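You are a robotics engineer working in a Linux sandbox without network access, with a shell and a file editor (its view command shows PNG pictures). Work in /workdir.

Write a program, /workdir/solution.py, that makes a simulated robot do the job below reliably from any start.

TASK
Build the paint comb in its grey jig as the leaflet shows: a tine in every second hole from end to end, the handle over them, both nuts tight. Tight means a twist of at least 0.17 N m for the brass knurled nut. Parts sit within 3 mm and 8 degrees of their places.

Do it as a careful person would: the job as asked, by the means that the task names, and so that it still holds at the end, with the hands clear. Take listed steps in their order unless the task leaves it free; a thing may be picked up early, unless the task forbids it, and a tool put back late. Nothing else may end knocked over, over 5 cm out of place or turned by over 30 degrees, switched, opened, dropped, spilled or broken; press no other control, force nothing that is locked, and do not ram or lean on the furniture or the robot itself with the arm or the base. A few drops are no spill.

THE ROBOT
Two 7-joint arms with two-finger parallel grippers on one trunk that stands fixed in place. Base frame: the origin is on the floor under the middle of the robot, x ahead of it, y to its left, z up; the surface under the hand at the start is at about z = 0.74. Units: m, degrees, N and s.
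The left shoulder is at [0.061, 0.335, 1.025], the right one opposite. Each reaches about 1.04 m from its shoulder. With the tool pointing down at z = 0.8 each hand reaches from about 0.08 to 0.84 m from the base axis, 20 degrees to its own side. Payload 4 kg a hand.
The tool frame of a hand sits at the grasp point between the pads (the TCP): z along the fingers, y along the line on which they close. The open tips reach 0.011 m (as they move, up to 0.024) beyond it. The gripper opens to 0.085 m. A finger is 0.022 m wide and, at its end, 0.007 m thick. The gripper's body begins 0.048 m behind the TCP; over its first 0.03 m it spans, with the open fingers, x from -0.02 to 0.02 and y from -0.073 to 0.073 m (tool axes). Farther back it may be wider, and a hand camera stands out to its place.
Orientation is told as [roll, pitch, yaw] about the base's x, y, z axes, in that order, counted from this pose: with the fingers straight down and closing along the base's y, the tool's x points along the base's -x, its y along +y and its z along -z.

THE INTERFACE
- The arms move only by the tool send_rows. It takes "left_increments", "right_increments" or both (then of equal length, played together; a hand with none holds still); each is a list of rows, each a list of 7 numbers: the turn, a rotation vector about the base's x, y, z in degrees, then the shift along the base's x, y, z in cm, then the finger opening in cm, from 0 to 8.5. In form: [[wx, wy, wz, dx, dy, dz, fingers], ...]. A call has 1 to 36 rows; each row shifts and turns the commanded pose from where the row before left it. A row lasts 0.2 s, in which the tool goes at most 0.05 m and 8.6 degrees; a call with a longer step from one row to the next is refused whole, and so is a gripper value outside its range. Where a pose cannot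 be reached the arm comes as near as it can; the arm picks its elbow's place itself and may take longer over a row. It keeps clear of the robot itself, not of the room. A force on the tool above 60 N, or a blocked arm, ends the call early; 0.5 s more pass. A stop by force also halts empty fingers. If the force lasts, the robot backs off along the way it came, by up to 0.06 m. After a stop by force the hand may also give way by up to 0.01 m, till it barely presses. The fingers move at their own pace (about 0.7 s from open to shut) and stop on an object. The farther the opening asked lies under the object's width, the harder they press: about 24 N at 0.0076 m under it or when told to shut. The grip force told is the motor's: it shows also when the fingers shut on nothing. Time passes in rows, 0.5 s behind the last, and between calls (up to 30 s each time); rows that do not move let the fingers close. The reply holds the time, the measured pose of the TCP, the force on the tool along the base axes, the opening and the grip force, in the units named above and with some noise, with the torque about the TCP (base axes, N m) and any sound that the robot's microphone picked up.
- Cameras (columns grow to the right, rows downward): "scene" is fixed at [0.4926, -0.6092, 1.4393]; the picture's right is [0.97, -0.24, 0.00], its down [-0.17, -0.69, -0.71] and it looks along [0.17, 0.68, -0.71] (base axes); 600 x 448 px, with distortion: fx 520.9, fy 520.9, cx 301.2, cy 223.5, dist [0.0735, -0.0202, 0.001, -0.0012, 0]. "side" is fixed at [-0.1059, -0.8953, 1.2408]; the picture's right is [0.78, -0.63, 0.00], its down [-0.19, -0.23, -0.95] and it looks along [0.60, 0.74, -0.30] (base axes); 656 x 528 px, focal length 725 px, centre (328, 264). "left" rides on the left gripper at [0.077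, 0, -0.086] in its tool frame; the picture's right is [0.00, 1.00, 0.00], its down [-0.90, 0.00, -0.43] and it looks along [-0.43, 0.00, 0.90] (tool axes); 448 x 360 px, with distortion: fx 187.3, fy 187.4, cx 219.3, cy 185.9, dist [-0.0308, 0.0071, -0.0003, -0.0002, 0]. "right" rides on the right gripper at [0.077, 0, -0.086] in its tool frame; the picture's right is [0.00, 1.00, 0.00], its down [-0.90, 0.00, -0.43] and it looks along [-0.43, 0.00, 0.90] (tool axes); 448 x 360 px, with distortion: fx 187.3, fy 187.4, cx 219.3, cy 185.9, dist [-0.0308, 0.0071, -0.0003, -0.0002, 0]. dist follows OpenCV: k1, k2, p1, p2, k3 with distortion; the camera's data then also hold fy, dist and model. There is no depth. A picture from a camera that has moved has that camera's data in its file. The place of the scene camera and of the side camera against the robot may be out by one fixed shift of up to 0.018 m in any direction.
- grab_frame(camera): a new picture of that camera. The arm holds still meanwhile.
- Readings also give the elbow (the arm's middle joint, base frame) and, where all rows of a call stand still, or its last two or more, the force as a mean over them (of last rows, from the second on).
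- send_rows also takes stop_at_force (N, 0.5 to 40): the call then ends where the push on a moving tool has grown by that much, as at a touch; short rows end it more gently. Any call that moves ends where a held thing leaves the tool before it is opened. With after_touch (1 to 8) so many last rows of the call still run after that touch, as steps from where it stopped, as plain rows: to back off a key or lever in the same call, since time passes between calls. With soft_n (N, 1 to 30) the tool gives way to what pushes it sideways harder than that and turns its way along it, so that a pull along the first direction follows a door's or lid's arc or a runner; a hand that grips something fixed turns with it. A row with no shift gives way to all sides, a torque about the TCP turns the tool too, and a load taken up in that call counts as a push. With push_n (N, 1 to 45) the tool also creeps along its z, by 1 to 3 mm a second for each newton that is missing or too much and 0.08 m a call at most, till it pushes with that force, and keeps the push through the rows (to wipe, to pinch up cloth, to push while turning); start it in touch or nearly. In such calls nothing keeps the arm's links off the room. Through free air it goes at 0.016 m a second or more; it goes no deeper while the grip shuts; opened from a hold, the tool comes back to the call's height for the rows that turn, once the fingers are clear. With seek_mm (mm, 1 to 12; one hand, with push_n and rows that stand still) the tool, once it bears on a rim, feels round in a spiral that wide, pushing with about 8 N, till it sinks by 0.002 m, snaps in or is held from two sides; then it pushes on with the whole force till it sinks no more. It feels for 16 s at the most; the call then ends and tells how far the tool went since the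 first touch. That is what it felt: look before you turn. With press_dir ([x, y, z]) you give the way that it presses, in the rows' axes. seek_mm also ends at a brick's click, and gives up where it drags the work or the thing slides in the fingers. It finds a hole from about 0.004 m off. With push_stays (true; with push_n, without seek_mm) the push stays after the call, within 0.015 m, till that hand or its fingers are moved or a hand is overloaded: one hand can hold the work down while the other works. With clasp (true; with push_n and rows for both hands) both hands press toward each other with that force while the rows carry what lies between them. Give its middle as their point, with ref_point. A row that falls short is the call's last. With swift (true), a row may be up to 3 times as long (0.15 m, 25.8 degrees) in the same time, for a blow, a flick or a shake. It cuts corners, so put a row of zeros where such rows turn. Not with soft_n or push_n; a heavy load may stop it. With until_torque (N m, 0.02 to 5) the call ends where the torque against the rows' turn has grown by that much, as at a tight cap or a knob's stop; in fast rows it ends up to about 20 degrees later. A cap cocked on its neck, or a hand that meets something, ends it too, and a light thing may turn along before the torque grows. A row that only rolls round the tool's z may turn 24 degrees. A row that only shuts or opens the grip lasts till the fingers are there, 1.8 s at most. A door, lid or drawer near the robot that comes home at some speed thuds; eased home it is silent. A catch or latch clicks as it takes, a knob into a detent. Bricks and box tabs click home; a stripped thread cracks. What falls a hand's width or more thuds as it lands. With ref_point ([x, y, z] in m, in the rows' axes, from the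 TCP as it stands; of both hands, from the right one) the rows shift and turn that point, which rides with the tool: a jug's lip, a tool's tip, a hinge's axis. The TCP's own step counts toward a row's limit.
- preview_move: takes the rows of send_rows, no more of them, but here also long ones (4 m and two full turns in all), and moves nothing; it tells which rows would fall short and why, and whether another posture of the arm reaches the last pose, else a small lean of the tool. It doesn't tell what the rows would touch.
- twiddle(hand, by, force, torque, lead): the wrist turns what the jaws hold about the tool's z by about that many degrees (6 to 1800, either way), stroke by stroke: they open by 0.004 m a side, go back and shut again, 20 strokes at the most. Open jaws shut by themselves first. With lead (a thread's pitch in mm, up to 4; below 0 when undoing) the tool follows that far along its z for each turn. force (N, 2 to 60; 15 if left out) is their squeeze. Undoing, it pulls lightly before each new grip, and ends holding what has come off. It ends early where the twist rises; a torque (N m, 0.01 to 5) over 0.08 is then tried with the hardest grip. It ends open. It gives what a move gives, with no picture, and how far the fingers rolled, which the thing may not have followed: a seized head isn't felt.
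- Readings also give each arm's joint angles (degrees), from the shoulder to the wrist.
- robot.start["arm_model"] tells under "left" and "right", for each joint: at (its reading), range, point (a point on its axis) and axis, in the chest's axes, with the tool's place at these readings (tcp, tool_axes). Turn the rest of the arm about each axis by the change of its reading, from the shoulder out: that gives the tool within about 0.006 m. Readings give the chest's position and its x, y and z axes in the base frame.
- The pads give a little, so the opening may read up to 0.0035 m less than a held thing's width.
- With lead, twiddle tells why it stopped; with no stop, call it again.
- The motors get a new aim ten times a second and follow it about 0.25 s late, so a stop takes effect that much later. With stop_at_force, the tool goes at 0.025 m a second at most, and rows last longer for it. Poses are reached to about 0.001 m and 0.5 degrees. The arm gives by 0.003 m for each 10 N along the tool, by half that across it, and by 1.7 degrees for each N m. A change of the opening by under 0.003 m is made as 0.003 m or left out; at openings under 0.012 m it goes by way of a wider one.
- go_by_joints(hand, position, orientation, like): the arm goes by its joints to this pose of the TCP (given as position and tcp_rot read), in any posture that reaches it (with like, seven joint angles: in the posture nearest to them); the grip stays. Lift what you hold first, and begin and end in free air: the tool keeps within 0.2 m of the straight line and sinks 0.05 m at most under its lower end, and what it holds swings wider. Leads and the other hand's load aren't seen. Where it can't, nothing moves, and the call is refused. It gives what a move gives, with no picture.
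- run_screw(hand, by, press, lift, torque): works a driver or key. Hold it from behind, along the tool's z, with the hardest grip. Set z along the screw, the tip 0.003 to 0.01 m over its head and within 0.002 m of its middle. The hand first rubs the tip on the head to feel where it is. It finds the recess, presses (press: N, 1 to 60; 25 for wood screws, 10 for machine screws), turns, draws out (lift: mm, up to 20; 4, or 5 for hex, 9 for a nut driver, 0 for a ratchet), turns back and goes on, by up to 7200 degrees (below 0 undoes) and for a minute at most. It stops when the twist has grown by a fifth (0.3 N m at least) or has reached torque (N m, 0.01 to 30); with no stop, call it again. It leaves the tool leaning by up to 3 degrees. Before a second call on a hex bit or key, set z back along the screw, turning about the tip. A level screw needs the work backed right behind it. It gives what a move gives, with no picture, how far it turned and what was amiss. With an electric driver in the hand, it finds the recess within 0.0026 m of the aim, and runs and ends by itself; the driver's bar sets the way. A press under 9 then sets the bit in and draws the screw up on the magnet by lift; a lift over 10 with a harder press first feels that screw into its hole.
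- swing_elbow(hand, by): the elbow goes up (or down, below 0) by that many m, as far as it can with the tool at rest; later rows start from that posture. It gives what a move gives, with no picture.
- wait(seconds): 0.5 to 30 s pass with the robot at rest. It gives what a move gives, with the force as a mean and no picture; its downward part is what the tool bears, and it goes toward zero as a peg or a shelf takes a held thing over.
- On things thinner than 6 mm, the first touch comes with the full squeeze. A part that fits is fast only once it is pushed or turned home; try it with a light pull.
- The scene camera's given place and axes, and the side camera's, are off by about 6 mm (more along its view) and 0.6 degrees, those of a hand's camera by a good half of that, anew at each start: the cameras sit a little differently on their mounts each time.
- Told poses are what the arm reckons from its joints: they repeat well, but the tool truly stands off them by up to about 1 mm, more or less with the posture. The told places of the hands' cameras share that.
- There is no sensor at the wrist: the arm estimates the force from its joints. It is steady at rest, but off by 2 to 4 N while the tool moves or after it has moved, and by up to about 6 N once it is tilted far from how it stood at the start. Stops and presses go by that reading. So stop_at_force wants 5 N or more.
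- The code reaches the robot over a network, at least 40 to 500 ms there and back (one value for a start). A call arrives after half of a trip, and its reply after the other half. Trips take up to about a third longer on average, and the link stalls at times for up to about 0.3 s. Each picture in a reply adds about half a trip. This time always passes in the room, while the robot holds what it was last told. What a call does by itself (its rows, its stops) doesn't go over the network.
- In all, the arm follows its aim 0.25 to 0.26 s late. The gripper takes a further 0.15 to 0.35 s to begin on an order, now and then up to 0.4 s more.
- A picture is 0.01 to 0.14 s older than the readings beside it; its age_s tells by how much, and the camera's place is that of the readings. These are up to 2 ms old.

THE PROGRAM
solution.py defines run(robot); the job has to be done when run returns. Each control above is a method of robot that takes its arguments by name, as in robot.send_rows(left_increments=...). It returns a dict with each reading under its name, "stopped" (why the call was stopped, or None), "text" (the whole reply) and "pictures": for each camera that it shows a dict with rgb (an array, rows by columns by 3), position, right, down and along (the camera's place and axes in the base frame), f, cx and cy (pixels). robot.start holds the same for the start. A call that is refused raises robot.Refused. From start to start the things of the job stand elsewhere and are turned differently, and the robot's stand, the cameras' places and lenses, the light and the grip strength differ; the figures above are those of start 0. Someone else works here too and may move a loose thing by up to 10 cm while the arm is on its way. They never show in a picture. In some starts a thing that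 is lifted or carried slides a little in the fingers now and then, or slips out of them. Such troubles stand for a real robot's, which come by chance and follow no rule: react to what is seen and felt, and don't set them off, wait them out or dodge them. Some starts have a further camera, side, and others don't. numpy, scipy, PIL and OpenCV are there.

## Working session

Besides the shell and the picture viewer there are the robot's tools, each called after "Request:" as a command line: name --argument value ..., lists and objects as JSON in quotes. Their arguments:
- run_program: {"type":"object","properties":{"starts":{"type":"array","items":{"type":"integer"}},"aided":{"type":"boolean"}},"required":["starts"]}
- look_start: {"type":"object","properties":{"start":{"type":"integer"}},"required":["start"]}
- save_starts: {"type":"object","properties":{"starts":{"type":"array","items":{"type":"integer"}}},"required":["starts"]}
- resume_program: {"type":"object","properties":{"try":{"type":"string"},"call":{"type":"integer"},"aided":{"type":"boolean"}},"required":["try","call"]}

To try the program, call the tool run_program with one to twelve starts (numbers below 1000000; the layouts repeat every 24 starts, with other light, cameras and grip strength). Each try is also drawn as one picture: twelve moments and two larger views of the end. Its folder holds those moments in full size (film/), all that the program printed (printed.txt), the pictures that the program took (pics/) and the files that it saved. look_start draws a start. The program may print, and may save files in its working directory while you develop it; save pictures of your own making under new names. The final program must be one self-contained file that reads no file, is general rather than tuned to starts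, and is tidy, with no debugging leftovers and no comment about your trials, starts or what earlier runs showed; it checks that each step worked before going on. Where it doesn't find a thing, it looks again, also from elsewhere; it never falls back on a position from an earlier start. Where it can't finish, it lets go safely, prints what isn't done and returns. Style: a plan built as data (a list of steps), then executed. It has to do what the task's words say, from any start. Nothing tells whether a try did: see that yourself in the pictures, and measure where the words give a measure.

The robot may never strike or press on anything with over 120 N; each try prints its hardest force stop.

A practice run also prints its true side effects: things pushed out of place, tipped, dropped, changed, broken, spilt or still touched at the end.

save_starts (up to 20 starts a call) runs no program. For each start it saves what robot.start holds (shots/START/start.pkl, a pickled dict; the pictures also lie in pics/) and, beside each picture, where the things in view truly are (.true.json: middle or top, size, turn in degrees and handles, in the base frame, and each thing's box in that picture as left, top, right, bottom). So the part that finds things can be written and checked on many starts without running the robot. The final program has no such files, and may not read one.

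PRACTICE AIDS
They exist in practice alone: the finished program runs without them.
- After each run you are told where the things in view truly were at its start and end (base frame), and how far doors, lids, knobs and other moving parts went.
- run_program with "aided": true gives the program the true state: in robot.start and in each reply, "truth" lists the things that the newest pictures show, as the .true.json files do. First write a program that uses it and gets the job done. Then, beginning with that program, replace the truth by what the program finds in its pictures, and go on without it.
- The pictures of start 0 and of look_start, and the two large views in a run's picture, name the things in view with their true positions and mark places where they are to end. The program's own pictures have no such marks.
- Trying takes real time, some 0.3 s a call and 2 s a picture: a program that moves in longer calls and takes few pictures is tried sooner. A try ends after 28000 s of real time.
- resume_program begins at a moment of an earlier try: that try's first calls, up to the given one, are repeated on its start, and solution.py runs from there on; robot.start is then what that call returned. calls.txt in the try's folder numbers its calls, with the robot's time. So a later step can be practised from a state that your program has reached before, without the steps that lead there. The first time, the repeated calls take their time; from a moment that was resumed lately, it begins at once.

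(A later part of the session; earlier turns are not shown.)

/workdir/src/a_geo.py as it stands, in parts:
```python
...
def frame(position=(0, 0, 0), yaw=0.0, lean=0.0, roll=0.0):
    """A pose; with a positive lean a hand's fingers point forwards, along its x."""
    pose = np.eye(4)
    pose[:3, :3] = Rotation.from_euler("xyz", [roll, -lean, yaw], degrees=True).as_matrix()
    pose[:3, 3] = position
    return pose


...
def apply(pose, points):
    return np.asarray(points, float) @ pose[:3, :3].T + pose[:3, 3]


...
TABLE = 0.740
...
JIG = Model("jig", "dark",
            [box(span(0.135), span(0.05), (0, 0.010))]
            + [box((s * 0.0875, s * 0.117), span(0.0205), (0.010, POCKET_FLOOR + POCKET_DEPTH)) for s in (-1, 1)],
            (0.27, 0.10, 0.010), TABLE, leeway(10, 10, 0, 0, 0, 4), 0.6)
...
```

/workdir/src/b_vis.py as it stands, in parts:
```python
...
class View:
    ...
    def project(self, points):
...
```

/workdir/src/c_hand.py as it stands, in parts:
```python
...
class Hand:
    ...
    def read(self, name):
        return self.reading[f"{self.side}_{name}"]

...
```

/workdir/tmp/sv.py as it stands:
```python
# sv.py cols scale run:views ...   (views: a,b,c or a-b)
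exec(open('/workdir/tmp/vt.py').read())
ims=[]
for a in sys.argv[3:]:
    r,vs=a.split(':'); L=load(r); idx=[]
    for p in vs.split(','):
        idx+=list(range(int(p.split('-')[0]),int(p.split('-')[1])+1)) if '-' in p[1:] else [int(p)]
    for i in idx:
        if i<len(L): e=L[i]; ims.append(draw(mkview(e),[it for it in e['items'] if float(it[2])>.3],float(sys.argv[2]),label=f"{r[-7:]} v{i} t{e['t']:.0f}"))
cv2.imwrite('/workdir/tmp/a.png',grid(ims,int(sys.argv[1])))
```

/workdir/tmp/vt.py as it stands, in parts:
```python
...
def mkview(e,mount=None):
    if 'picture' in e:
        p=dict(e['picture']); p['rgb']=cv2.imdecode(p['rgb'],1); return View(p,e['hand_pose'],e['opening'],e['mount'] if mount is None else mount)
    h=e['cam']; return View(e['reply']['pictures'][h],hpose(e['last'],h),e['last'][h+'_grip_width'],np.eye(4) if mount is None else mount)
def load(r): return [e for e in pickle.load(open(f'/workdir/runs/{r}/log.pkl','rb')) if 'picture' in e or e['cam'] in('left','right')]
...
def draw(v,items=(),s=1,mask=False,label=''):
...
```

Request:
run_program --starts '[1,3,0,5,7,10,2,6,9,12,13,15]' --aided true

```text
start 1: the program ran to its end; ended at 301 s after 120 calls; force stops 0; side effects: none; picture: runs/018_start1/film.png
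truly, at the start (base frame, m): grey comb jig middle [0.678, 0.15, 0.77], turned -90.0 degrees; drilled comb bar middle [0.661, 0.422, 0.772], turned -13.0 degrees; green-headed tine middle [0.572, -0.101, 0.78], turned -89.0 degrees; green-headed tine middle [0.622, -0.1, 0.78], turned -89.0 degrees; green-headed tine middle [0.672, -0.098, 0.78], turned -89.0 degrees; green-headed tine middle [0.722, -0.097, 0.78], turned -89.0 degrees; green-headed tine middle [0.772, -0.096, 0.78], turned -89.0 degrees; teal comb handle middle [0.615, 0.569, 0.771], turned -176.0 degrees; brass knurled nut middle [0.616, -0.17, 0.754], turned -24.0 degrees; brass knurled nut middle [0.709, -0.06, 0.754], turned 59.0 degrees; comb tine board middle [0.673, -0.143, 0.769], turned -89.0 degrees
truly, at the end (base frame, m): grey comb jig middle [0.678, 0.15, 0.77], turned -90.0 degrees; drilled comb bar middle [0.41, 0.048, 0.763], turned -90.0 degrees; green-headed tine middle [0.572, -0.101, 0.78], turned -89.0 degrees; green-headed tine middle [0.622, -0.1, 0.78], turned -89.0 degrees; green-headed tine middle [0.672, -0.098, 0.78], turned -89.0 degrees; green-headed tine middle [0.722, -0.097, 0.78], turned -89.0 degrees; green-headed tine middle [0.772, -0.096, 0.78], turned -89.0 degrees; teal comb handle middle [0.615, 0.569, 0.771], turned -176.0 degrees; brass knurled nut middle [0.616, -0.17, 0.754], turned -24.0 degrees; brass knurled nut middle [0.709, -0.06, 0.754], turned 59.0 degrees; comb bar board middle [0.622, 0.475, 0.744], turned -78.0 degrees
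lay the bar in the jig: the jig was not seen to stand still
lay the bar in the jig: the jig was not seen to stand still
lay the bar in the jig: the jig was not seen to stand still
lay the bar in the jig: the jig was not seen to stand still
lay the bar in the jig: the jig was not seen to stand still
Not done: lay the bar in the jig; drop a tine into hole 1; drop a tine into hole 3; drop a tine into hole 5; drop a tine into hole 7; drop a tine into hole 9; set the handle over the tines; set the first nut on its stud; tighten the first nut; set the second nut on its stud; tighten the second nut

start 3: the program ran to its end; ended at 179 s after 122 calls; force stops 0; side effects: none; picture: runs/018_start3/film.png
truly, at the start (base frame, m): grey comb jig middle [0.624, 0.044, 0.77], turned -173.0 degrees; drilled comb bar middle [0.611, 0.322, 0.772], turned 168.0 degrees; green-headed tine middle [0.528, -0.155, 0.78], turned -90.0 degrees; green-headed tine middle [0.578, -0.155, 0.78], turned -90.0 degrees; green-headed tine middle [0.628, -0.155, 0.78], turned -90.0 degrees; green-headed tine middle [0.678, -0.155, 0.78], turned -90.0 degrees; green-headed tine middle [0.728, -0.155, 0.78], turned -90.0 degrees; teal comb handle middle [0.569, 0.486, 0.768], turned 46.0 degrees; brass knurled nut middle [0.578, -0.117, 0.754], turned -90.0 degrees; brass knurled nut middle [0.683, -0.212, 0.754], turned 118.0 degrees; comb tine board middle [0.628, -0.2, 0.769], turned -90.0 degrees; comb bar board middle [0.595, 0.406, 0.744], turned -87.0 degrees
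truly, at the end (base frame, m): grey comb jig middle [0.624, 0.044, 0.77], turned -173.0 degrees; drilled comb bar middle [0.625, 0.045, 0.815], turned -173.0 degrees; green-headed tine middle [0.419, -0.075, 0.745], turned -130.0 degrees; green-headed tine middle [0.578, -0.155, 0.78], turned -90.0 degrees; green-headed tine middle [0.628, -0.155, 0.78], turned -90.0 degrees; green-headed tine middle [0.678, -0.155, 0.78], turned -90.0 degrees; green-headed tine middle [0.728, -0.155, 0.78], turned -90.0 degrees; teal comb handle middle [0.569, 0.486, 0.768], turned 46.0 degrees; brass knurled nut middle [0.578, -0.117, 0.754], turned -90.0 degrees; brass knurled nut middle [0.683, -0.212, 0.754], turned 118.0 degrees; comb bar board middle [0.595, 0.406, 0.744], turned -87.0 degrees
drop a tine into hole 1: the tine is not in its seat
drop a tine into hole 1: the jig was not seen to stand still
drop a tine into hole 1: the jig was not seen to stand still
drop a tine into hole 1: the jig was not seen to stand still
drop a tine into hole 1: the jig was not seen to stand still
Not done: drop a tine into hole 1; drop a tine into hole 3; drop a tine into hole 5; drop a tine into hole 7; drop a tine into hole 9; set the handle over the tines; set the first nut on its stud; tighten the first nut; set the second nut on its stud; tighten the second nut

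start 0: the program ran to its end; ended at 200 s after 105 calls; force stops 0; side effects: none; picture: runs/018_start0/film.png
truly, at the start (base frame, m): grey comb jig middle [0.628, 0.05, 0.77], turned -90.0 degrees; drilled comb bar middle [0.578, 0.228, 0.772], turned -173.0 degrees; green-headed tine middle [0.527, -0.183, 0.78], turned -94.0 degrees; green-headed tine middle [0.577, -0.187, 0.78], turned -94.0 degrees; green-headed tine middle [0.627, -0.191, 0.78], turned -94.0 degrees; green-headed tine middle [0.676, -0.195, 0.78], turned -94.0 degrees; green-headed tine middle [0.726, -0.199, 0.78], turned -94.0 degrees; teal comb handle middle [0.678, 0.375, 0.768], turned -156.0 degrees; brass knurled nut middle [0.57, -0.277, 0.754], turned -94.0 degrees; brass knurled nut middle [0.681, -0.244, 0.754], turned 54.0 degrees; comb tine board middle [0.623, -0.236, 0.769], turned -94.0 degrees; comb bar board middle [0.594, 0.316, 0.744], turned -88.0 degrees
truly, at the end (base frame, m): grey comb jig middle [0.628, 0.05, 0.77], turned -90.0 degrees; drilled comb bar middle [0.547, 0.027, 0.762], turned 157.0 degrees; green-headed tine middle [0.527, -0.183, 0.78], turned -94.0 degrees; green-headed tine middle [0.577, -0.187, 0.78], turned -94.0 degrees; green-headed tine middle [0.627, -0.191, 0.78], turned -94.0 degrees; green-headed tine middle [0.676, -0.195, 0.78], turned -94.0 degrees; green-headed tine middle [0.726, -0.199, 0.78], turned -94.0 degrees; teal comb handle middle [0.678, 0.375, 0.768], turned -156.0 degrees; brass knurled nut middle [0.57, -0.277, 0.754], turned -94.0 degrees; brass knurled nut middle [0.681, -0.244, 0.754], turned 54.0 degrees; comb bar board middle [0.594, 0.316, 0.744], turned -88.0 degrees; comb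 tine board middle [0.623, -0.236, 0.769], turned -94.0 degrees
lay the bar in the jig: the bar slipped out of the fingers
lay the bar in the jig: the bar slipped out of the fingers
lay the bar in the jig: the jig was not seen to stand still
lay the bar in the jig: the bar slipped out of the fingers
lay the bar in the jig: the bar was not found
Not done: lay the bar in the jig; drop a tine into hole 1; drop a tine into hole 3; drop a tine into hole 5; drop a tine into hole 7; drop a tine into hole 9; set the handle over the tines; set the first nut on its stud; tighten the first nut; set the second nut on its stud; tighten the second nut

start 5: the program ran to its end; ended at 189 s after 115 calls; force stops 0; side effects: none; picture: runs/018_start5/film.png
truly, at the start (base frame, m): grey comb jig middle [0.668, 0.065, 0.77], turned 166.0 degrees; drilled comb bar middle [0.632, 0.348, 0.772], turned 172.0 degrees; green-headed tine middle [0.578, -0.105, 0.78], turned -90.0 degrees; green-headed tine middle [0.628, -0.105, 0.78], turned -90.0 degrees; green-headed tine middle [0.678, -0.105, 0.78], turned -90.0 degrees; green-headed tine middle [0.728, -0.105, 0.78], turned -90.0 degrees; green-headed tine middle [0.778, -0.105, 0.78], turned -90.0 degrees; teal comb handle middle [0.664, 0.543, 0.771], turned 177.0 degrees; brass knurled nut middle [0.628, -0.195, 0.754], turned -90.0 degrees; brass knurled nut middle [0.742, -0.064, 0.754], turned -54.0 degrees; comb tine board middle [0.678, -0.15, 0.769], turned -90.0 degrees
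truly, at the end (base frame, m): grey comb jig middle [0.668, 0.065, 0.77], turned 166.0 degrees; drilled comb bar middle [0.669, 0.065, 0.815], turned 166.0 degrees; green-headed tine middle [0.601, 0.082, 0.789], turned -59.0 degrees; green-headed tine middle [0.628, -0.105, 0.78], turned -90.0 degrees; green-headed tine middle [0.678, -0.105, 0.78], turned -90.0 degrees; green-headed tine middle [0.728, -0.105, 0.78], turned -90.0 degrees; green-headed tine middle [0.778, -0.105, 0.78], turned -90.0 degrees; teal comb handle middle [0.664, 0.543, 0.771], turned 177.0 degrees; brass knurled nut middle [0.628, -0.195, 0.754], turned -90.0 degrees; brass knurled nut middle [0.742, -0.064, 0.754], turned -54.0 degrees; comb bar board middle [0.662, 0.449, 0.744], turned -100.0 degrees
drop a tine into hole 1: the jig was not seen to stand still
drop a tine into hole 1: the jig was not seen to stand still
drop a tine into hole 1: the jig was not seen to stand still
drop a tine into hole 1: the jig was not seen to stand still
drop a tine into hole 1: the jig was not seen to stand still
Not done: drop a tine into hole 1; drop a tine into hole 3; drop a tine into hole 5; drop a tine into hole 7; drop a tine into hole 9; set the handle over the tines; set the first nut on its stud; tighten the first nut; set the second nut on its stud; tighten the second nut

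start 7: the program ran to its end; ended at 356 s after 141 calls; force stops 0; side effects: none; picture: runs/018_start7/film.png
truly, at the start (base frame, m): grey comb jig middle [0.728, 0.1, 0.77], turned -90.0 degrees; drilled comb bar middle [0.73, 0.299, 0.772], turned -6.0 degrees; green-headed tine middle [0.622, -0.146, 0.78], turned -100.0 degrees; green-headed tine middle [0.671, -0.155, 0.78], turned -100.0 degrees; green-headed tine middle [0.72, -0.163, 0.78], turned -100.0 degrees; green-headed tine middle [0.769, -0.172, 0.78], turned -100.0 degrees; green-headed tine middle [0.819, -0.18, 0.78], turned -100.0 degrees; teal comb handle middle [0.677, 0.495, 0.768], turned -29.0 degrees; brass knurled nut middle [0.673, -0.209, 0.754], turned 128.0 degrees; brass knurled nut middle [0.768, -0.231, 0.754], turned -94.0 degrees; comb tine board middle [0.712, -0.208, 0.769], turned -100.0 degrees
truly, at the end (base frame, m): grey comb jig middle [0.728, 0.1, 0.77], turned -90.0 degrees; drilled comb bar middle [0.41, 0.052, 0.763], turned -89.0 degrees; green-headed tine middle [0.622, -0.146, 0.78], turned -100.0 degrees; green-headed tine middle [0.671, -0.155, 0.78], turned -100.0 degrees; green-headed tine middle [0.72, -0.163, 0.78], turned -100.0 degrees; green-headed tine middle [0.769, -0.172, 0.78], turned -100.0 degrees; green-headed tine middle [0.819, -0.18, 0.78], turned -100.0 degrees; teal comb handle middle [0.677, 0.495, 0.768], turned -29.0 degrees; brass knurled nut middle [0.673, -0.209, 0.754], turned 128.0 degrees; brass knurled nut middle [0.768, -0.231, 0.754], turned -94.0 degrees; comb bar board middle [0.727, 0.394, 0.744], turned -89.0 degrees
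lay the bar in the jig: the bar was not found
lay the bar in the jig: the jig was not seen to stand still
lay the bar in the jig: the jig was not seen to stand still
lay the bar in the jig: the jig was not seen to stand still
lay the bar in the jig: the jig was not seen to stand still
Not done: lay the bar in the jig; drop a tine into hole 1; drop a tine into hole 3; drop a tine into hole 5; drop a tine into hole 7; drop a tine into hole 9; set the handle over the tines; set the first nut on its stud; tighten the first nut; set the second nut on its stud; tighten the second nut

start 10: the program ran to its end; ended at 209 s after 111 calls; force stops 0; side effects: none; picture: runs/018_start10/film.png
truly, at the start (base frame, m): grey comb jig middle [0.677, 0.07, 0.77], turned -177.0 degrees; drilled comb bar middle [0.615, 0.375, 0.772], turned 108.0 degrees; green-headed tine middle [0.565, -0.075, 0.78], turned -90.0 degrees; green-headed tine middle [0.615, -0.075, 0.78], turned -90.0 degrees; green-headed tine middle [0.665, -0.075, 0.78], turned -90.0 degrees; green-headed tine middle [0.715, -0.075, 0.78], turned -90.0 degrees; green-headed tine middle [0.765, -0.075, 0.78], turned -90.0 degrees; teal comb handle middle [0.756, 0.466, 0.768], turned 89.0 degrees; brass knurled nut middle [0.615, -0.165, 0.754], turned -90.0 degrees; brass knurled nut middle [0.715, -0.125, 0.754], turned -70.0 degrees; comb tine board middle [0.665, -0.12, 0.769], turned -90.0 degrees; comb bar board middle [0.647, 0.484, 0.744], turned -79.0 degrees
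truly, at the end (base frame, m): grey comb jig middle [0.677, 0.07, 0.77], turned -177.0 degrees; drilled comb bar middle [0.589, 0.18, 0.754], turned 5.0 degrees; green-headed tine middle [0.565, -0.075, 0.78], turned -90.0 degrees; green-headed tine middle [0.615, -0.075, 0.78], turned -90.0 degrees; green-headed tine middle [0.665, -0.075, 0.78], turned -90.0 degrees; green-headed tine middle [0.715, -0.075, 0.78], turned -90.0 degrees; green-headed tine middle [0.765, -0.075, 0.78], turned -90.0 degrees; teal comb handle middle [0.756, 0.466, 0.768], turned 89.0 degrees; brass knurled nut middle [0.615, -0.165, 0.754], turned -90.0 degrees; brass knurled nut middle [0.715, -0.125, 0.754], turned -70.0 degrees; comb bar board middle [0.647, 0.484, 0.744], turned -79.0 degrees
lay the bar in the jig: the bar slipped out of the fingers
lay the bar in the jig: the bar was not found
lay the bar in the jig: the bar was not found
lay the bar in the jig: the bar was not found
lay the bar in the jig: the bar was not found
Not done: lay the bar in the jig; drop a tine into hole 1; drop a tine into hole 3; drop a tine into hole 5; drop a tine into hole 7; drop a tine into hole 9; set the handle over the tines; set the first nut on its stud; tighten the first nut; set the second nut on its stud; tighten the second nut

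start 2: the program ran to its end; ended at 191 s after 113 calls; force stops 0; side effects: none; picture: runs/018_start2/film.png
truly, at the start (base frame, m): grey comb jig middle [0.678, 0.15, 0.77], turned -90.0 degrees; drilled comb bar middle [0.68, 0.403, 0.772], turned -10.0 degrees; green-headed tine middle [0.58, -0.132, 0.78], turned -90.0 degrees; green-headed tine middle [0.63, -0.133, 0.78], turned -90.0 degrees; green-headed tine middle [0.68, -0.133, 0.78], turned -90.0 degrees; green-headed tine middle [0.73, -0.133, 0.78], turned -90.0 degrees; green-headed tine middle [0.78, -0.134, 0.78], turned -90.0 degrees; teal comb handle middle [0.69, 0.54, 0.768], turned 164.0 degrees; brass knurled nut middle [0.629, -0.223, 0.754], turned -90.0 degrees; brass knurled nut middle [0.735, -0.212, 0.754], turned -80.0 degrees; comb tine board middle [0.68, -0.178, 0.769], turned -90.0 degrees; comb bar board middle [0.652, 0.437, 0.744], turned -82.0 degrees; comb leaflet middle [0.939, 0.162, 0.873], turned -89.0 degrees
truly, at the end (base frame, m): grey comb jig middle [0.678, 0.15, 0.77], turned -90.0 degrees; drilled comb bar middle [0.68, 0.403, 0.772], turned -10.0 degrees; green-headed tine middle [0.58, -0.132, 0.78], turned -90.0 degrees; green-headed tine middle [0.63, -0.133, 0.78], turned -90.0 degrees; green-headed tine middle [0.68, -0.133, 0.78], turned -90.0 degrees; green-headed tine middle [0.73, -0.133, 0.78], turned -90.0 degrees; green-headed tine middle [0.78, -0.134, 0.78], turned -90.0 degrees; teal comb handle middle [0.69, 0.54, 0.768], turned 164.0 degrees; brass knurled nut middle [0.629, -0.223, 0.754], turned -90.0 degrees; brass knurled nut middle [0.735, -0.212, 0.754], turned -80.0 degrees; comb bar board middle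 [0.652, 0.437, 0.744], turned -82.0 degrees
lay the bar in the jig: the bar was not found
lay the bar in the jig: the bar was not found
lay the bar in the jig: the bar was not found
lay the bar in the jig: the bar was not found
lay the bar in the jig: the bar was not found
Not done: lay the bar in the jig; drop tine; drop tine; drop tine; drop tine; drop tine; drop nut; drop nut; drop handle

start 6: the program ran to its end; ended at 311 s after 201 calls; force stops 0; side effects: none; picture: runs/018_start6/film.png
truly, at the start (base frame, m): grey comb jig middle [0.629, 0.077, 0.77], turned -148.0 degrees; drilled comb bar middle [0.612, 0.292, 0.772], turned 147.0 degrees; green-headed tine middle [0.528, -0.155, 0.78], turned -90.0 degrees; green-headed tine middle [0.578, -0.155, 0.78], turned -90.0 degrees; green-headed tine middle [0.628, -0.155, 0.78], turned -90.0 degrees; green-headed tine middle [0.678, -0.155, 0.78], turned -90.0 degrees; green-headed tine middle [0.728, -0.155, 0.78], turned -90.0 degrees; teal comb handle middle [0.695, 0.397, 0.768], turned -3.0 degrees; brass knurled nut middle [0.579, -0.108, 0.754], turned -164.0 degrees; brass knurled nut middle [0.678, -0.245, 0.754], turned -90.0 degrees; comb tine board middle [0.628, -0.2, 0.769], turned -90.0 degrees; comb bar board middle [0.605, 0.402, 0.744], turned -93.0 degrees; comb leaflet middle [0.9, 0.093, 0.873], turned -91.0 degrees
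truly, at the end (base frame, m): grey comb jig middle [0.629, 0.077, 0.77], turned -148.0 degrees; drilled comb bar middle [0.66, 0.039, 0.782], turned -127.0 degrees; green-headed tine middle [0.528, -0.155, 0.78], turned -90.0 degrees; green-headed tine middle [0.578, -0.155, 0.78], turned -90.0 degrees; green-headed tine middle [0.628, -0.155, 0.78], turned -90.0 degrees; green-headed tine middle [0.678, -0.155, 0.78], turned -90.0 degrees; green-headed tine middle [0.728, -0.155, 0.78], turned -90.0 degrees; teal comb handle middle [0.695, 0.397, 0.768], turned -3.0 degrees; brass knurled nut middle [0.579, -0.108, 0.754], turned -164.0 degrees; brass knurled nut middle [0.678, -0.245, 0.754], turned -90.0 degrees; comb bar board middle [0.605, 0.402, 0.744], turned -93.0 degrees
lay the bar in the jig: the bar did not go into its seat
lay the bar in the jig: the bar did not go into its seat
lay the bar in the jig: the bar slipped out of the fingers
lay the bar in the jig: the bar was not found
lay the bar in the jig: the bar was not found
Not done: lay the bar in the jig; drop tine; drop tine; drop tine; drop tine; drop tine; drop nut; drop nut; drop handle

start 9: the program ran to its end; ended at 304 s after 128 calls; force stops 0; side effects: none; picture: runs/018_start9/film.png
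truly, at the start (base frame, m): grey comb jig middle [0.678, 0.25, 0.77], turned -90.0 degrees; drilled comb bar middle [0.65, 0.486, 0.772], turned 0.0 degrees; green-headed tine middle [0.578, -0.005, 0.78], turned -90.0 degrees; green-headed tine middle [0.628, -0.005, 0.78], turned -90.0 degrees; green-headed tine middle [0.678, -0.005, 0.78], turned -90.0 degrees; green-headed tine middle [0.728, -0.005, 0.78], turned -90.0 degrees; green-headed tine middle [0.778, -0.005, 0.78], turned -90.0 degrees; teal comb handle middle [0.681, 0.616, 0.771], turned -169.0 degrees; brass knurled nut middle [0.631, -0.077, 0.754], turned -107.0 degrees; brass knurled nut middle [0.728, -0.095, 0.754], turned -90.0 degrees; comb tine board middle [0.678, -0.05, 0.769], turned -90.0 degrees; comb bar board middle [0.65, 0.536, 0.744], turned -90.0 degrees; comb leaflet middle [0.943, 0.25, 0.873], turned -90.0 degrees
truly, at the end (base frame, m): grey comb jig middle [0.678, 0.25, 0.77], turned -90.0 degrees; drilled comb bar middle [0.408, 0.051, 0.763], turned -90.0 degrees; green-headed tine middle [0.578, -0.005, 0.78], turned -90.0 degrees; green-headed tine middle [0.628, -0.005, 0.78], turned -90.0 degrees; green-headed tine middle [0.678, -0.005, 0.78], turned -90.0 degrees; green-headed tine middle [0.728, -0.005, 0.78], turned -90.0 degrees; green-headed tine middle [0.778, -0.005, 0.78], turned -90.0 degrees; teal comb handle middle [0.681, 0.616, 0.771], turned -169.0 degrees; brass knurled nut middle [0.631, -0.077, 0.754], turned -107.0 degrees; brass knurled nut middle [0.728, -0.095, 0.754], turned -90.0 degrees; comb bar board middle [0.65, 0.536, 0.744], turned -90.0 degrees
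lay the bar in the jig: the jig was not seen to stand still
lay the bar in the jig: the jig was not seen to stand still
lay the bar in the jig: the jig was not seen to stand still
lay the bar in the jig: the jig was not seen to stand still
lay the bar in the jig: the jig was not seen to stand still
Not done: lay the bar in the jig; drop tine; drop tine; drop tine; drop tine; drop tine; drop nut; drop nut; drop handle

start 12: the program ran to its end; ended at 331 s after 138 calls; force stops 0; side effects: none; picture: runs/018_start12/film.png
truly, at the start (base frame, m): grey comb jig middle [0.628, 0.1, 0.77], turned -90.0 degrees; drilled comb bar middle [0.578, 0.334, 0.772], turned 28.0 degrees; green-headed tine middle [0.528, -0.155, 0.78], turned -90.0 degrees; green-headed tine middle [0.578, -0.155, 0.78], turned -90.0 degrees; green-headed tine middle [0.628, -0.155, 0.78], turned -90.0 degrees; green-headed tine middle [0.678, -0.155, 0.78], turned -90.0 degrees; green-headed tine middle [0.728, -0.155, 0.78], turned -90.0 degrees; teal comb handle middle [0.578, 0.521, 0.768], turned -93.0 degrees; brass knurled nut middle [0.584, -0.118, 0.754], turned 169.0 degrees; brass knurled nut middle [0.672, -0.119, 0.754], turned -174.0 degrees; comb tine board middle [0.628, -0.2, 0.769], turned -90.0 degrees
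truly, at the end (base frame, m): grey comb jig middle [0.628, 0.1, 0.77], turned -90.0 degrees; drilled comb bar middle [0.411, 0.052, 0.763], turned -90.0 degrees; green-headed tine middle [0.528, -0.155, 0.78], turned -90.0 degrees; green-headed tine middle [0.578, -0.155, 0.78], turned -90.0 degrees; green-headed tine middle [0.628, -0.155, 0.78], turned -90.0 degrees; green-headed tine middle [0.678, -0.155, 0.78], turned -90.0 degrees; green-headed tine middle [0.728, -0.155, 0.78], turned -90.0 degrees; teal comb handle middle [0.578, 0.521, 0.768], turned -93.0 degrees; brass knurled nut middle [0.584, -0.118, 0.754], turned 169.0 degrees; brass knurled nut middle [0.672, -0.119, 0.754], turned -174.0 degrees; comb bar board middle [0.624, 0.403, 0.744], turned -86.0 degrees
check the left camera: the handle moved between the pictures
lay the bar in the jig: the jig was not seen to stand still
lay the bar in the jig: the jig was not seen to stand still
lay the bar in the jig: the jig was not seen to stand still
lay the bar in the jig: the jig was not seen to stand still
lay the bar in the jig: the jig was not seen to stand still
Not done: lay the bar in the jig; drop tine; drop tine; drop tine; drop tine; drop tine; drop nut; drop nut; drop handle

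start 13: the program ran to its end; ended at 202 s after 121 calls; force stops 0; side effects: none; picture: runs/018_start13/film.png
truly, at the start (base frame, m): grey comb jig middle [0.628, 0.05, 0.77], turned -90.0 degrees; drilled comb bar middle [0.567, 0.324, 0.772], turned 9.0 degrees; green-headed tine middle [0.529, -0.191, 0.78], turned -92.0 degrees; green-headed tine middle [0.579, -0.192, 0.78], turned -92.0 degrees; green-headed tine middle [0.629, -0.194, 0.78], turned -92.0 degrees; green-headed tine middle [0.679, -0.196, 0.78], turned -92.0 degrees; green-headed tine middle [0.729, -0.197, 0.78], turned -92.0 degrees; teal comb handle middle [0.622, 0.434, 0.771], turned -13.0 degrees; brass knurled nut middle [0.576, -0.282, 0.754], turned -92.0 degrees; brass knurled nut middle [0.674, -0.245, 0.754], turned -113.0 degrees; comb tine board middle [0.628, -0.239, 0.769], turned -92.0 degrees
truly, at the end (base frame, m): grey comb jig middle [0.628, 0.05, 0.77], turned -90.0 degrees; drilled comb bar middle [0.585, 0.06, 0.759], turned -44.0 degrees; green-headed tine middle [0.529, -0.191, 0.78], turned -92.0 degrees; green-headed tine middle [0.579, -0.192, 0.78], turned -92.0 degrees; green-headed tine middle [0.629, -0.194, 0.78], turned -92.0 degrees; green-headed tine middle [0.679, -0.196, 0.78], turned -92.0 degrees; green-headed tine middle [0.729, -0.197, 0.78], turned -92.0 degrees; teal comb handle middle [0.622, 0.434, 0.771], turned -13.0 degrees; brass knurled nut middle [0.576, -0.282, 0.754], turned -92.0 degrees; brass knurled nut middle [0.674, -0.245, 0.754], turned -113.0 degrees; comb bar board middle [0.628, 0.35, 0.744], turned -90.0 degrees; comb tine board middle [0.628, -0.239, 0.769], turned -92.0 degrees
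lay the bar in the jig: the bar slipped out of the fingers
lay the bar in the jig: the bar was not found
lay the bar in the jig: the bar was not found
lay the bar in the jig: the bar was not found
lay the bar in the jig: the bar was not found
Not done: lay the bar in the jig; drop tine; drop tine; drop tine; drop tine; drop tine; drop nut; drop nut; drop handle

start 15: the program ran to its end; ended at 334 s after 136 calls; force stops 0; side effects: none; picture: runs/018_start15/film.png
truly, at the start (base frame, m): grey comb jig middle [0.678, 0.15, 0.77], turned -90.0 degrees; drilled comb bar middle [0.675, 0.554, 0.772], turned -25.0 degrees; green-headed tine middle [0.569, -0.092, 0.78], turned -87.0 degrees; green-headed tine middle [0.619, -0.089, 0.78], turned -87.0 degrees; green-headed tine middle [0.669, -0.087, 0.78], turned -87.0 degrees; green-headed tine middle [0.718, -0.085, 0.78], turned -87.0 degrees; green-headed tine middle [0.768, -0.082, 0.78], turned -87.0 degrees; teal comb handle middle [0.63, 0.394, 0.771], turned 9.0 degrees; brass knurled nut middle [0.623, -0.179, 0.754], turned -87.0 degrees; brass knurled nut middle [0.723, -0.175, 0.754], turned -87.0 degrees; comb tine board middle [0.671, -0.132, 0.769], turned -87.0 degrees; comb bar board middle [0.63, 0.457, 0.744], turned -104.0 degrees
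truly, at the end (base frame, m): grey comb jig middle [0.678, 0.15, 0.77], turned -90.0 degrees; drilled comb bar middle [0.408, 0.049, 0.763], turned -90.0 degrees; green-headed tine middle [0.569, -0.092, 0.78], turned -87.0 degrees; green-headed tine middle [0.619, -0.089, 0.78], turned -87.0 degrees; green-headed tine middle [0.669, -0.087, 0.78], turned -87.0 degrees; green-headed tine middle [0.718, -0.085, 0.78], turned -87.0 degrees; green-headed tine middle [0.768, -0.082, 0.78], turned -87.0 degrees; teal comb handle middle [0.63, 0.394, 0.771], turned 9.0 degrees; brass knurled nut middle [0.623, -0.179, 0.754], turned -87.0 degrees; brass knurled nut middle [0.723, -0.175, 0.754], turned -87.0 degrees; comb bar board middle [0.63, 0.457, 0.744], turned -104.0 degrees
lay the bar in the jig: the jig was not seen to stand still
lay the bar in the jig: the jig was not seen to stand still
lay the bar in the jig: the jig was not seen to stand still
lay the bar in the jig: the jig was not seen to stand still
lay the bar in the jig: the jig was not seen to stand still
Not done: lay the bar in the jig; drop tine; drop tine; drop tine; drop tine; drop tine; drop nut; drop nut; drop handle
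```

```bash
cd /workdir; for s in 1 9 12 15 7; do echo "== $s"; grep -v '   view' runs/018_start$s/debug.txt | grep -A3 -m1 -B1 'held bar.*' >/dev/null; grep -E 'find jig|mount' runs/018_start$s/debug.txt | head -6 | cut -c1-170; done; python tmp/sv.py 4 0.9 018_start1:14,15 018_start9:14 018_start12:18 018_start2:11,12 018_start7:11 018_start3:24
```

```text
== 1
  18.7 #11 mount right (-1.9 -0.9 -1.3|-0.1 -0.0 -0.4) 0.12 20
  25.6 #15 find jig [((675.2 145.4 740.0|90.1 -0.0 0.0), (1.0)), ((675.2 145.4 740.0|90.1 -0.0 0.0), (1.0)), ((675.2 145.4 740.0|90.1 -0.0 0.0), (1.0)), ((675.2 77.1 740.
  40.3 #23 mount left (-0.3 1.7 4.9|-0.2 -0.3 -0.3) 0.09 4
  57.9 #33 find jig [((680.2 151.3 740.0|-90.6 -0.0 0.0), (0.37)), ((680.2 151.3 740.0|89.4 -0.0 0.0), (0.38))]
  63.6 #35 find jig [((679.1 151.7 740.0|-89.9 -0.0 0.0), (1.0))]
  69.3 #37 find jig [((680.6 151.3 740.0|-90.7 -0.0 0.0), (0.38)), ((680.6 151.3 740.0|89.3 -0.0 0.0), (0.38))]
== 9
  18.5 #11 mount right (-2.3 0.0 -1.7|0.1 -0.1 -0.6) 0.16 20
  25.4 #15 find jig [((673.2 249.0 740.0|89.9 -0.0 0.0), (1.0)), ((673.2 249.0 740.0|89.9 -0.0 0.0), (1.0)), ((673.2 249.0 740.0|89.9 -0.0 0.0), (1.0)), ((673.4 315.7 740
  39.9 #23 mount left (-3.9 5.2 2.6|0.2 -0.5 -0.2) 0.26 4
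  67.1 #41 find jig [((679.4 250.7 740.0|-90.2 -0.0 0.0), (0.46)), ((681.0 250.6 740.0|89.1 -0.0 0.0), (0.31))]
  72.8 #43 find jig [((680.6 250.6 740.0|-90.3 -0.0 0.0), (1.0))]
  78.3 #45 find jig [((681.4 250.6 740.0|-91.1 -0.0 0.0), (0.35)), ((681.4 250.6 740.0|88.9 -0.0 0.0), (0.35))]
== 12
  18.6 #11 mount right (2.3 2.8 -8.0|-0.0 -0.3 -0.1) 0.11 20
  25.0 #15 find jig [((630.4 100.2 740.0|90.3 -0.0 0.0), (0.97)), ((630.4 100.2 740.0|90.3 -0.0 0.0), (0.97)), ((630.4 100.2 740.0|90.3 -0.0 0.0), (0.97)), ((630.7 34.1 7
  39.5 #23 mount left (-0.0 3.4 -16.4|0.3 -0.1 -0.1) 0.94 4
  57.8 #31 mount left (0.8 2.4 -11.8|0.1 0.0 -0.0) 0.6 4
  94.7 #51 find jig []
 100.3 #53 find jig [((631.0 96.3 740.0|-89.7 -0.0 0.0), (0.85))]
== 15
  19.3 #11 mount right (1.1 1.1 -0.5|-0.0 0.0 0.2) 0.13 20
  26.5 #15 find jig [((675.8 145.5 740.0|90.0 -0.0 0.0), (0.69)), ((675.8 145.5 740.0|90.0 -0.0 0.0), (0.69)), ((675.8 145.5 740.0|90.0 -0.0 0.0), (0.69)), ((675.9 70.5 7
  41.9 #23 mount left (-4.0 2.8 3.2|0.4 -0.8 0.1) 0.26 4
  84.0 #49 find jig []
  89.9 #51 find jig [((677.8 149.6 740.0|-90.4 -0.0 0.0), (1.0))]
  95.9 #53 find jig [((679.0 149.7 740.0|-91.1 -0.0 0.0), (0.33))]
== 7
  20.9 #11 mount right (-4.8 -2.6 5.8|-0.4 -0.7 -0.0) 0.15 20
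  28.3 #15 find jig [((726.4 99.4 740.0|90.5 -0.0 0.0), (0.97)), ((726.4 99.4 740.0|90.5 -0.0 0.0), (0.97)), ((726.4 99.5 740.0|90.5 -0.0 0.0), (0.97)), ((727.4 16.6 740.
  44.7 #23 mount left (-0.0 -0.4 -1.2|1.0 -0.0 -0.7) 0.38 4
 143.6 #70 find jig [((730.6 102.6 740.0|-91.2 -0.0 0.0), (0.35)), ((730.6 102.5 740.0|88.8 -0.0 0.0), (0.35))]
 149.9 #72 find jig [((728.3 100.9 740.0|-91.0 -0.0 0.0), (1.0))]
 156.0 #74 find jig [((730.6 102.8 740.0|-91.2 -0.0 0.0), (0.36)), ((730.6 102.8 740.0|88.8 -0.0 0.0), (0.36))]
```

View /workdir/tmp/a.png

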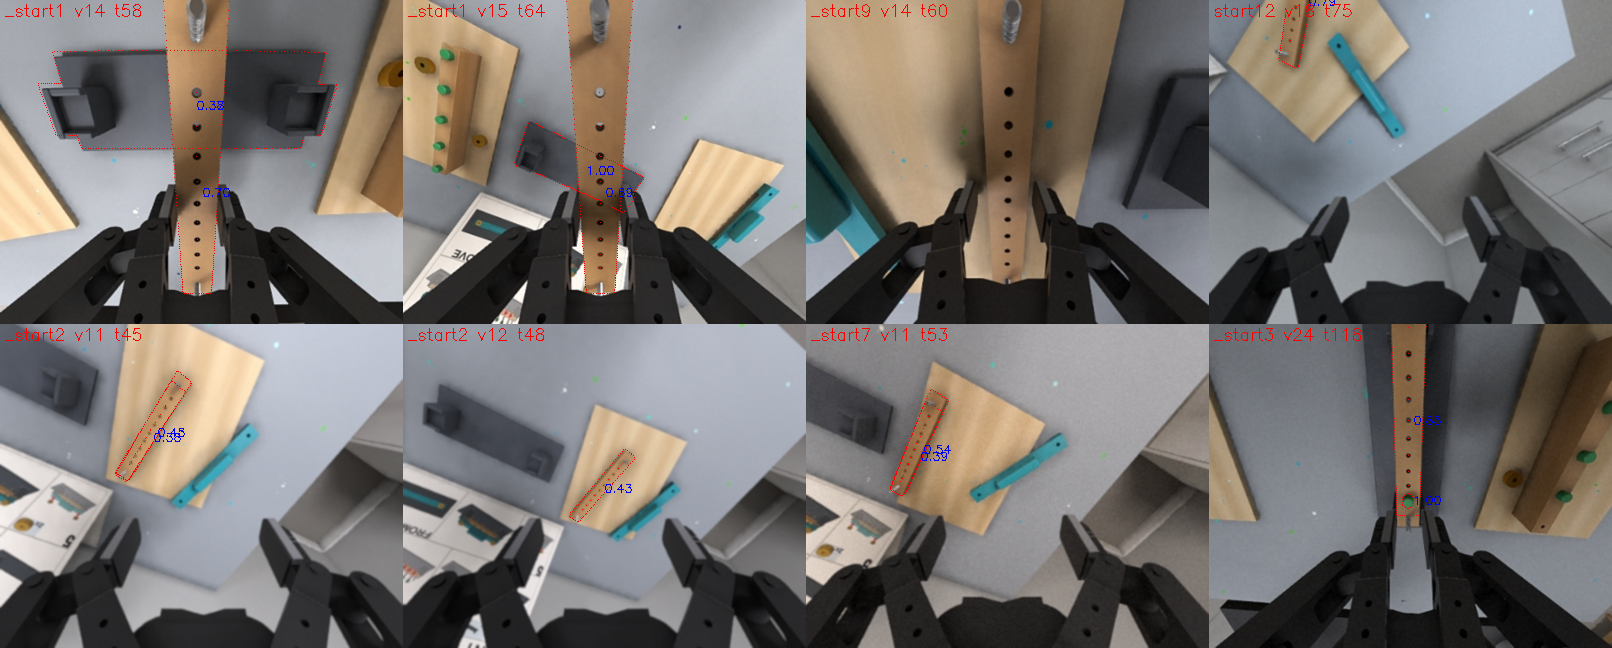

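```bash
cd /workdir && cat > tmp/t1.py <<'E'
exec(open('/workdir/tmp/vt.py').read())
ims=[]
def crop(v,J,pt,s=7,w=60,h=70):
    c=v.project(apply(J,pt)); g=np.clip(v.rgb[:,:,::-1]*1.9,0,255); v2=copy.copy(v); v2.rgb=g[:,:,::-1]
    im=draw(v2,[(JIG,J)],s); x,y=np.clip((c-(w/2,h/2)).astype(int),0,(448-w,360-h))*s; return im[y:y+h*s,x:x+w*s]
L=load('018_start1'); v=mkview(L[14]); J=[x for x in L[14]['items'] if x[0]=='jig'][0][1]
ims+=[crop(v,J,(.11,0,.05),5,110,130),crop(v,J,(-.11,0,.05),5,110,130)]
L=load('017_start5'); v=mkview(L[14]); J=frame((.6685,.0635,TABLE),166.3)
ims+=[crop(v,J,(-.1,0,.04),5,130,130)]
cv2.imwrite('tmp/a.png',np.hstack(ims))
E
python tmp/t1.py
```

```text
(no output)
```

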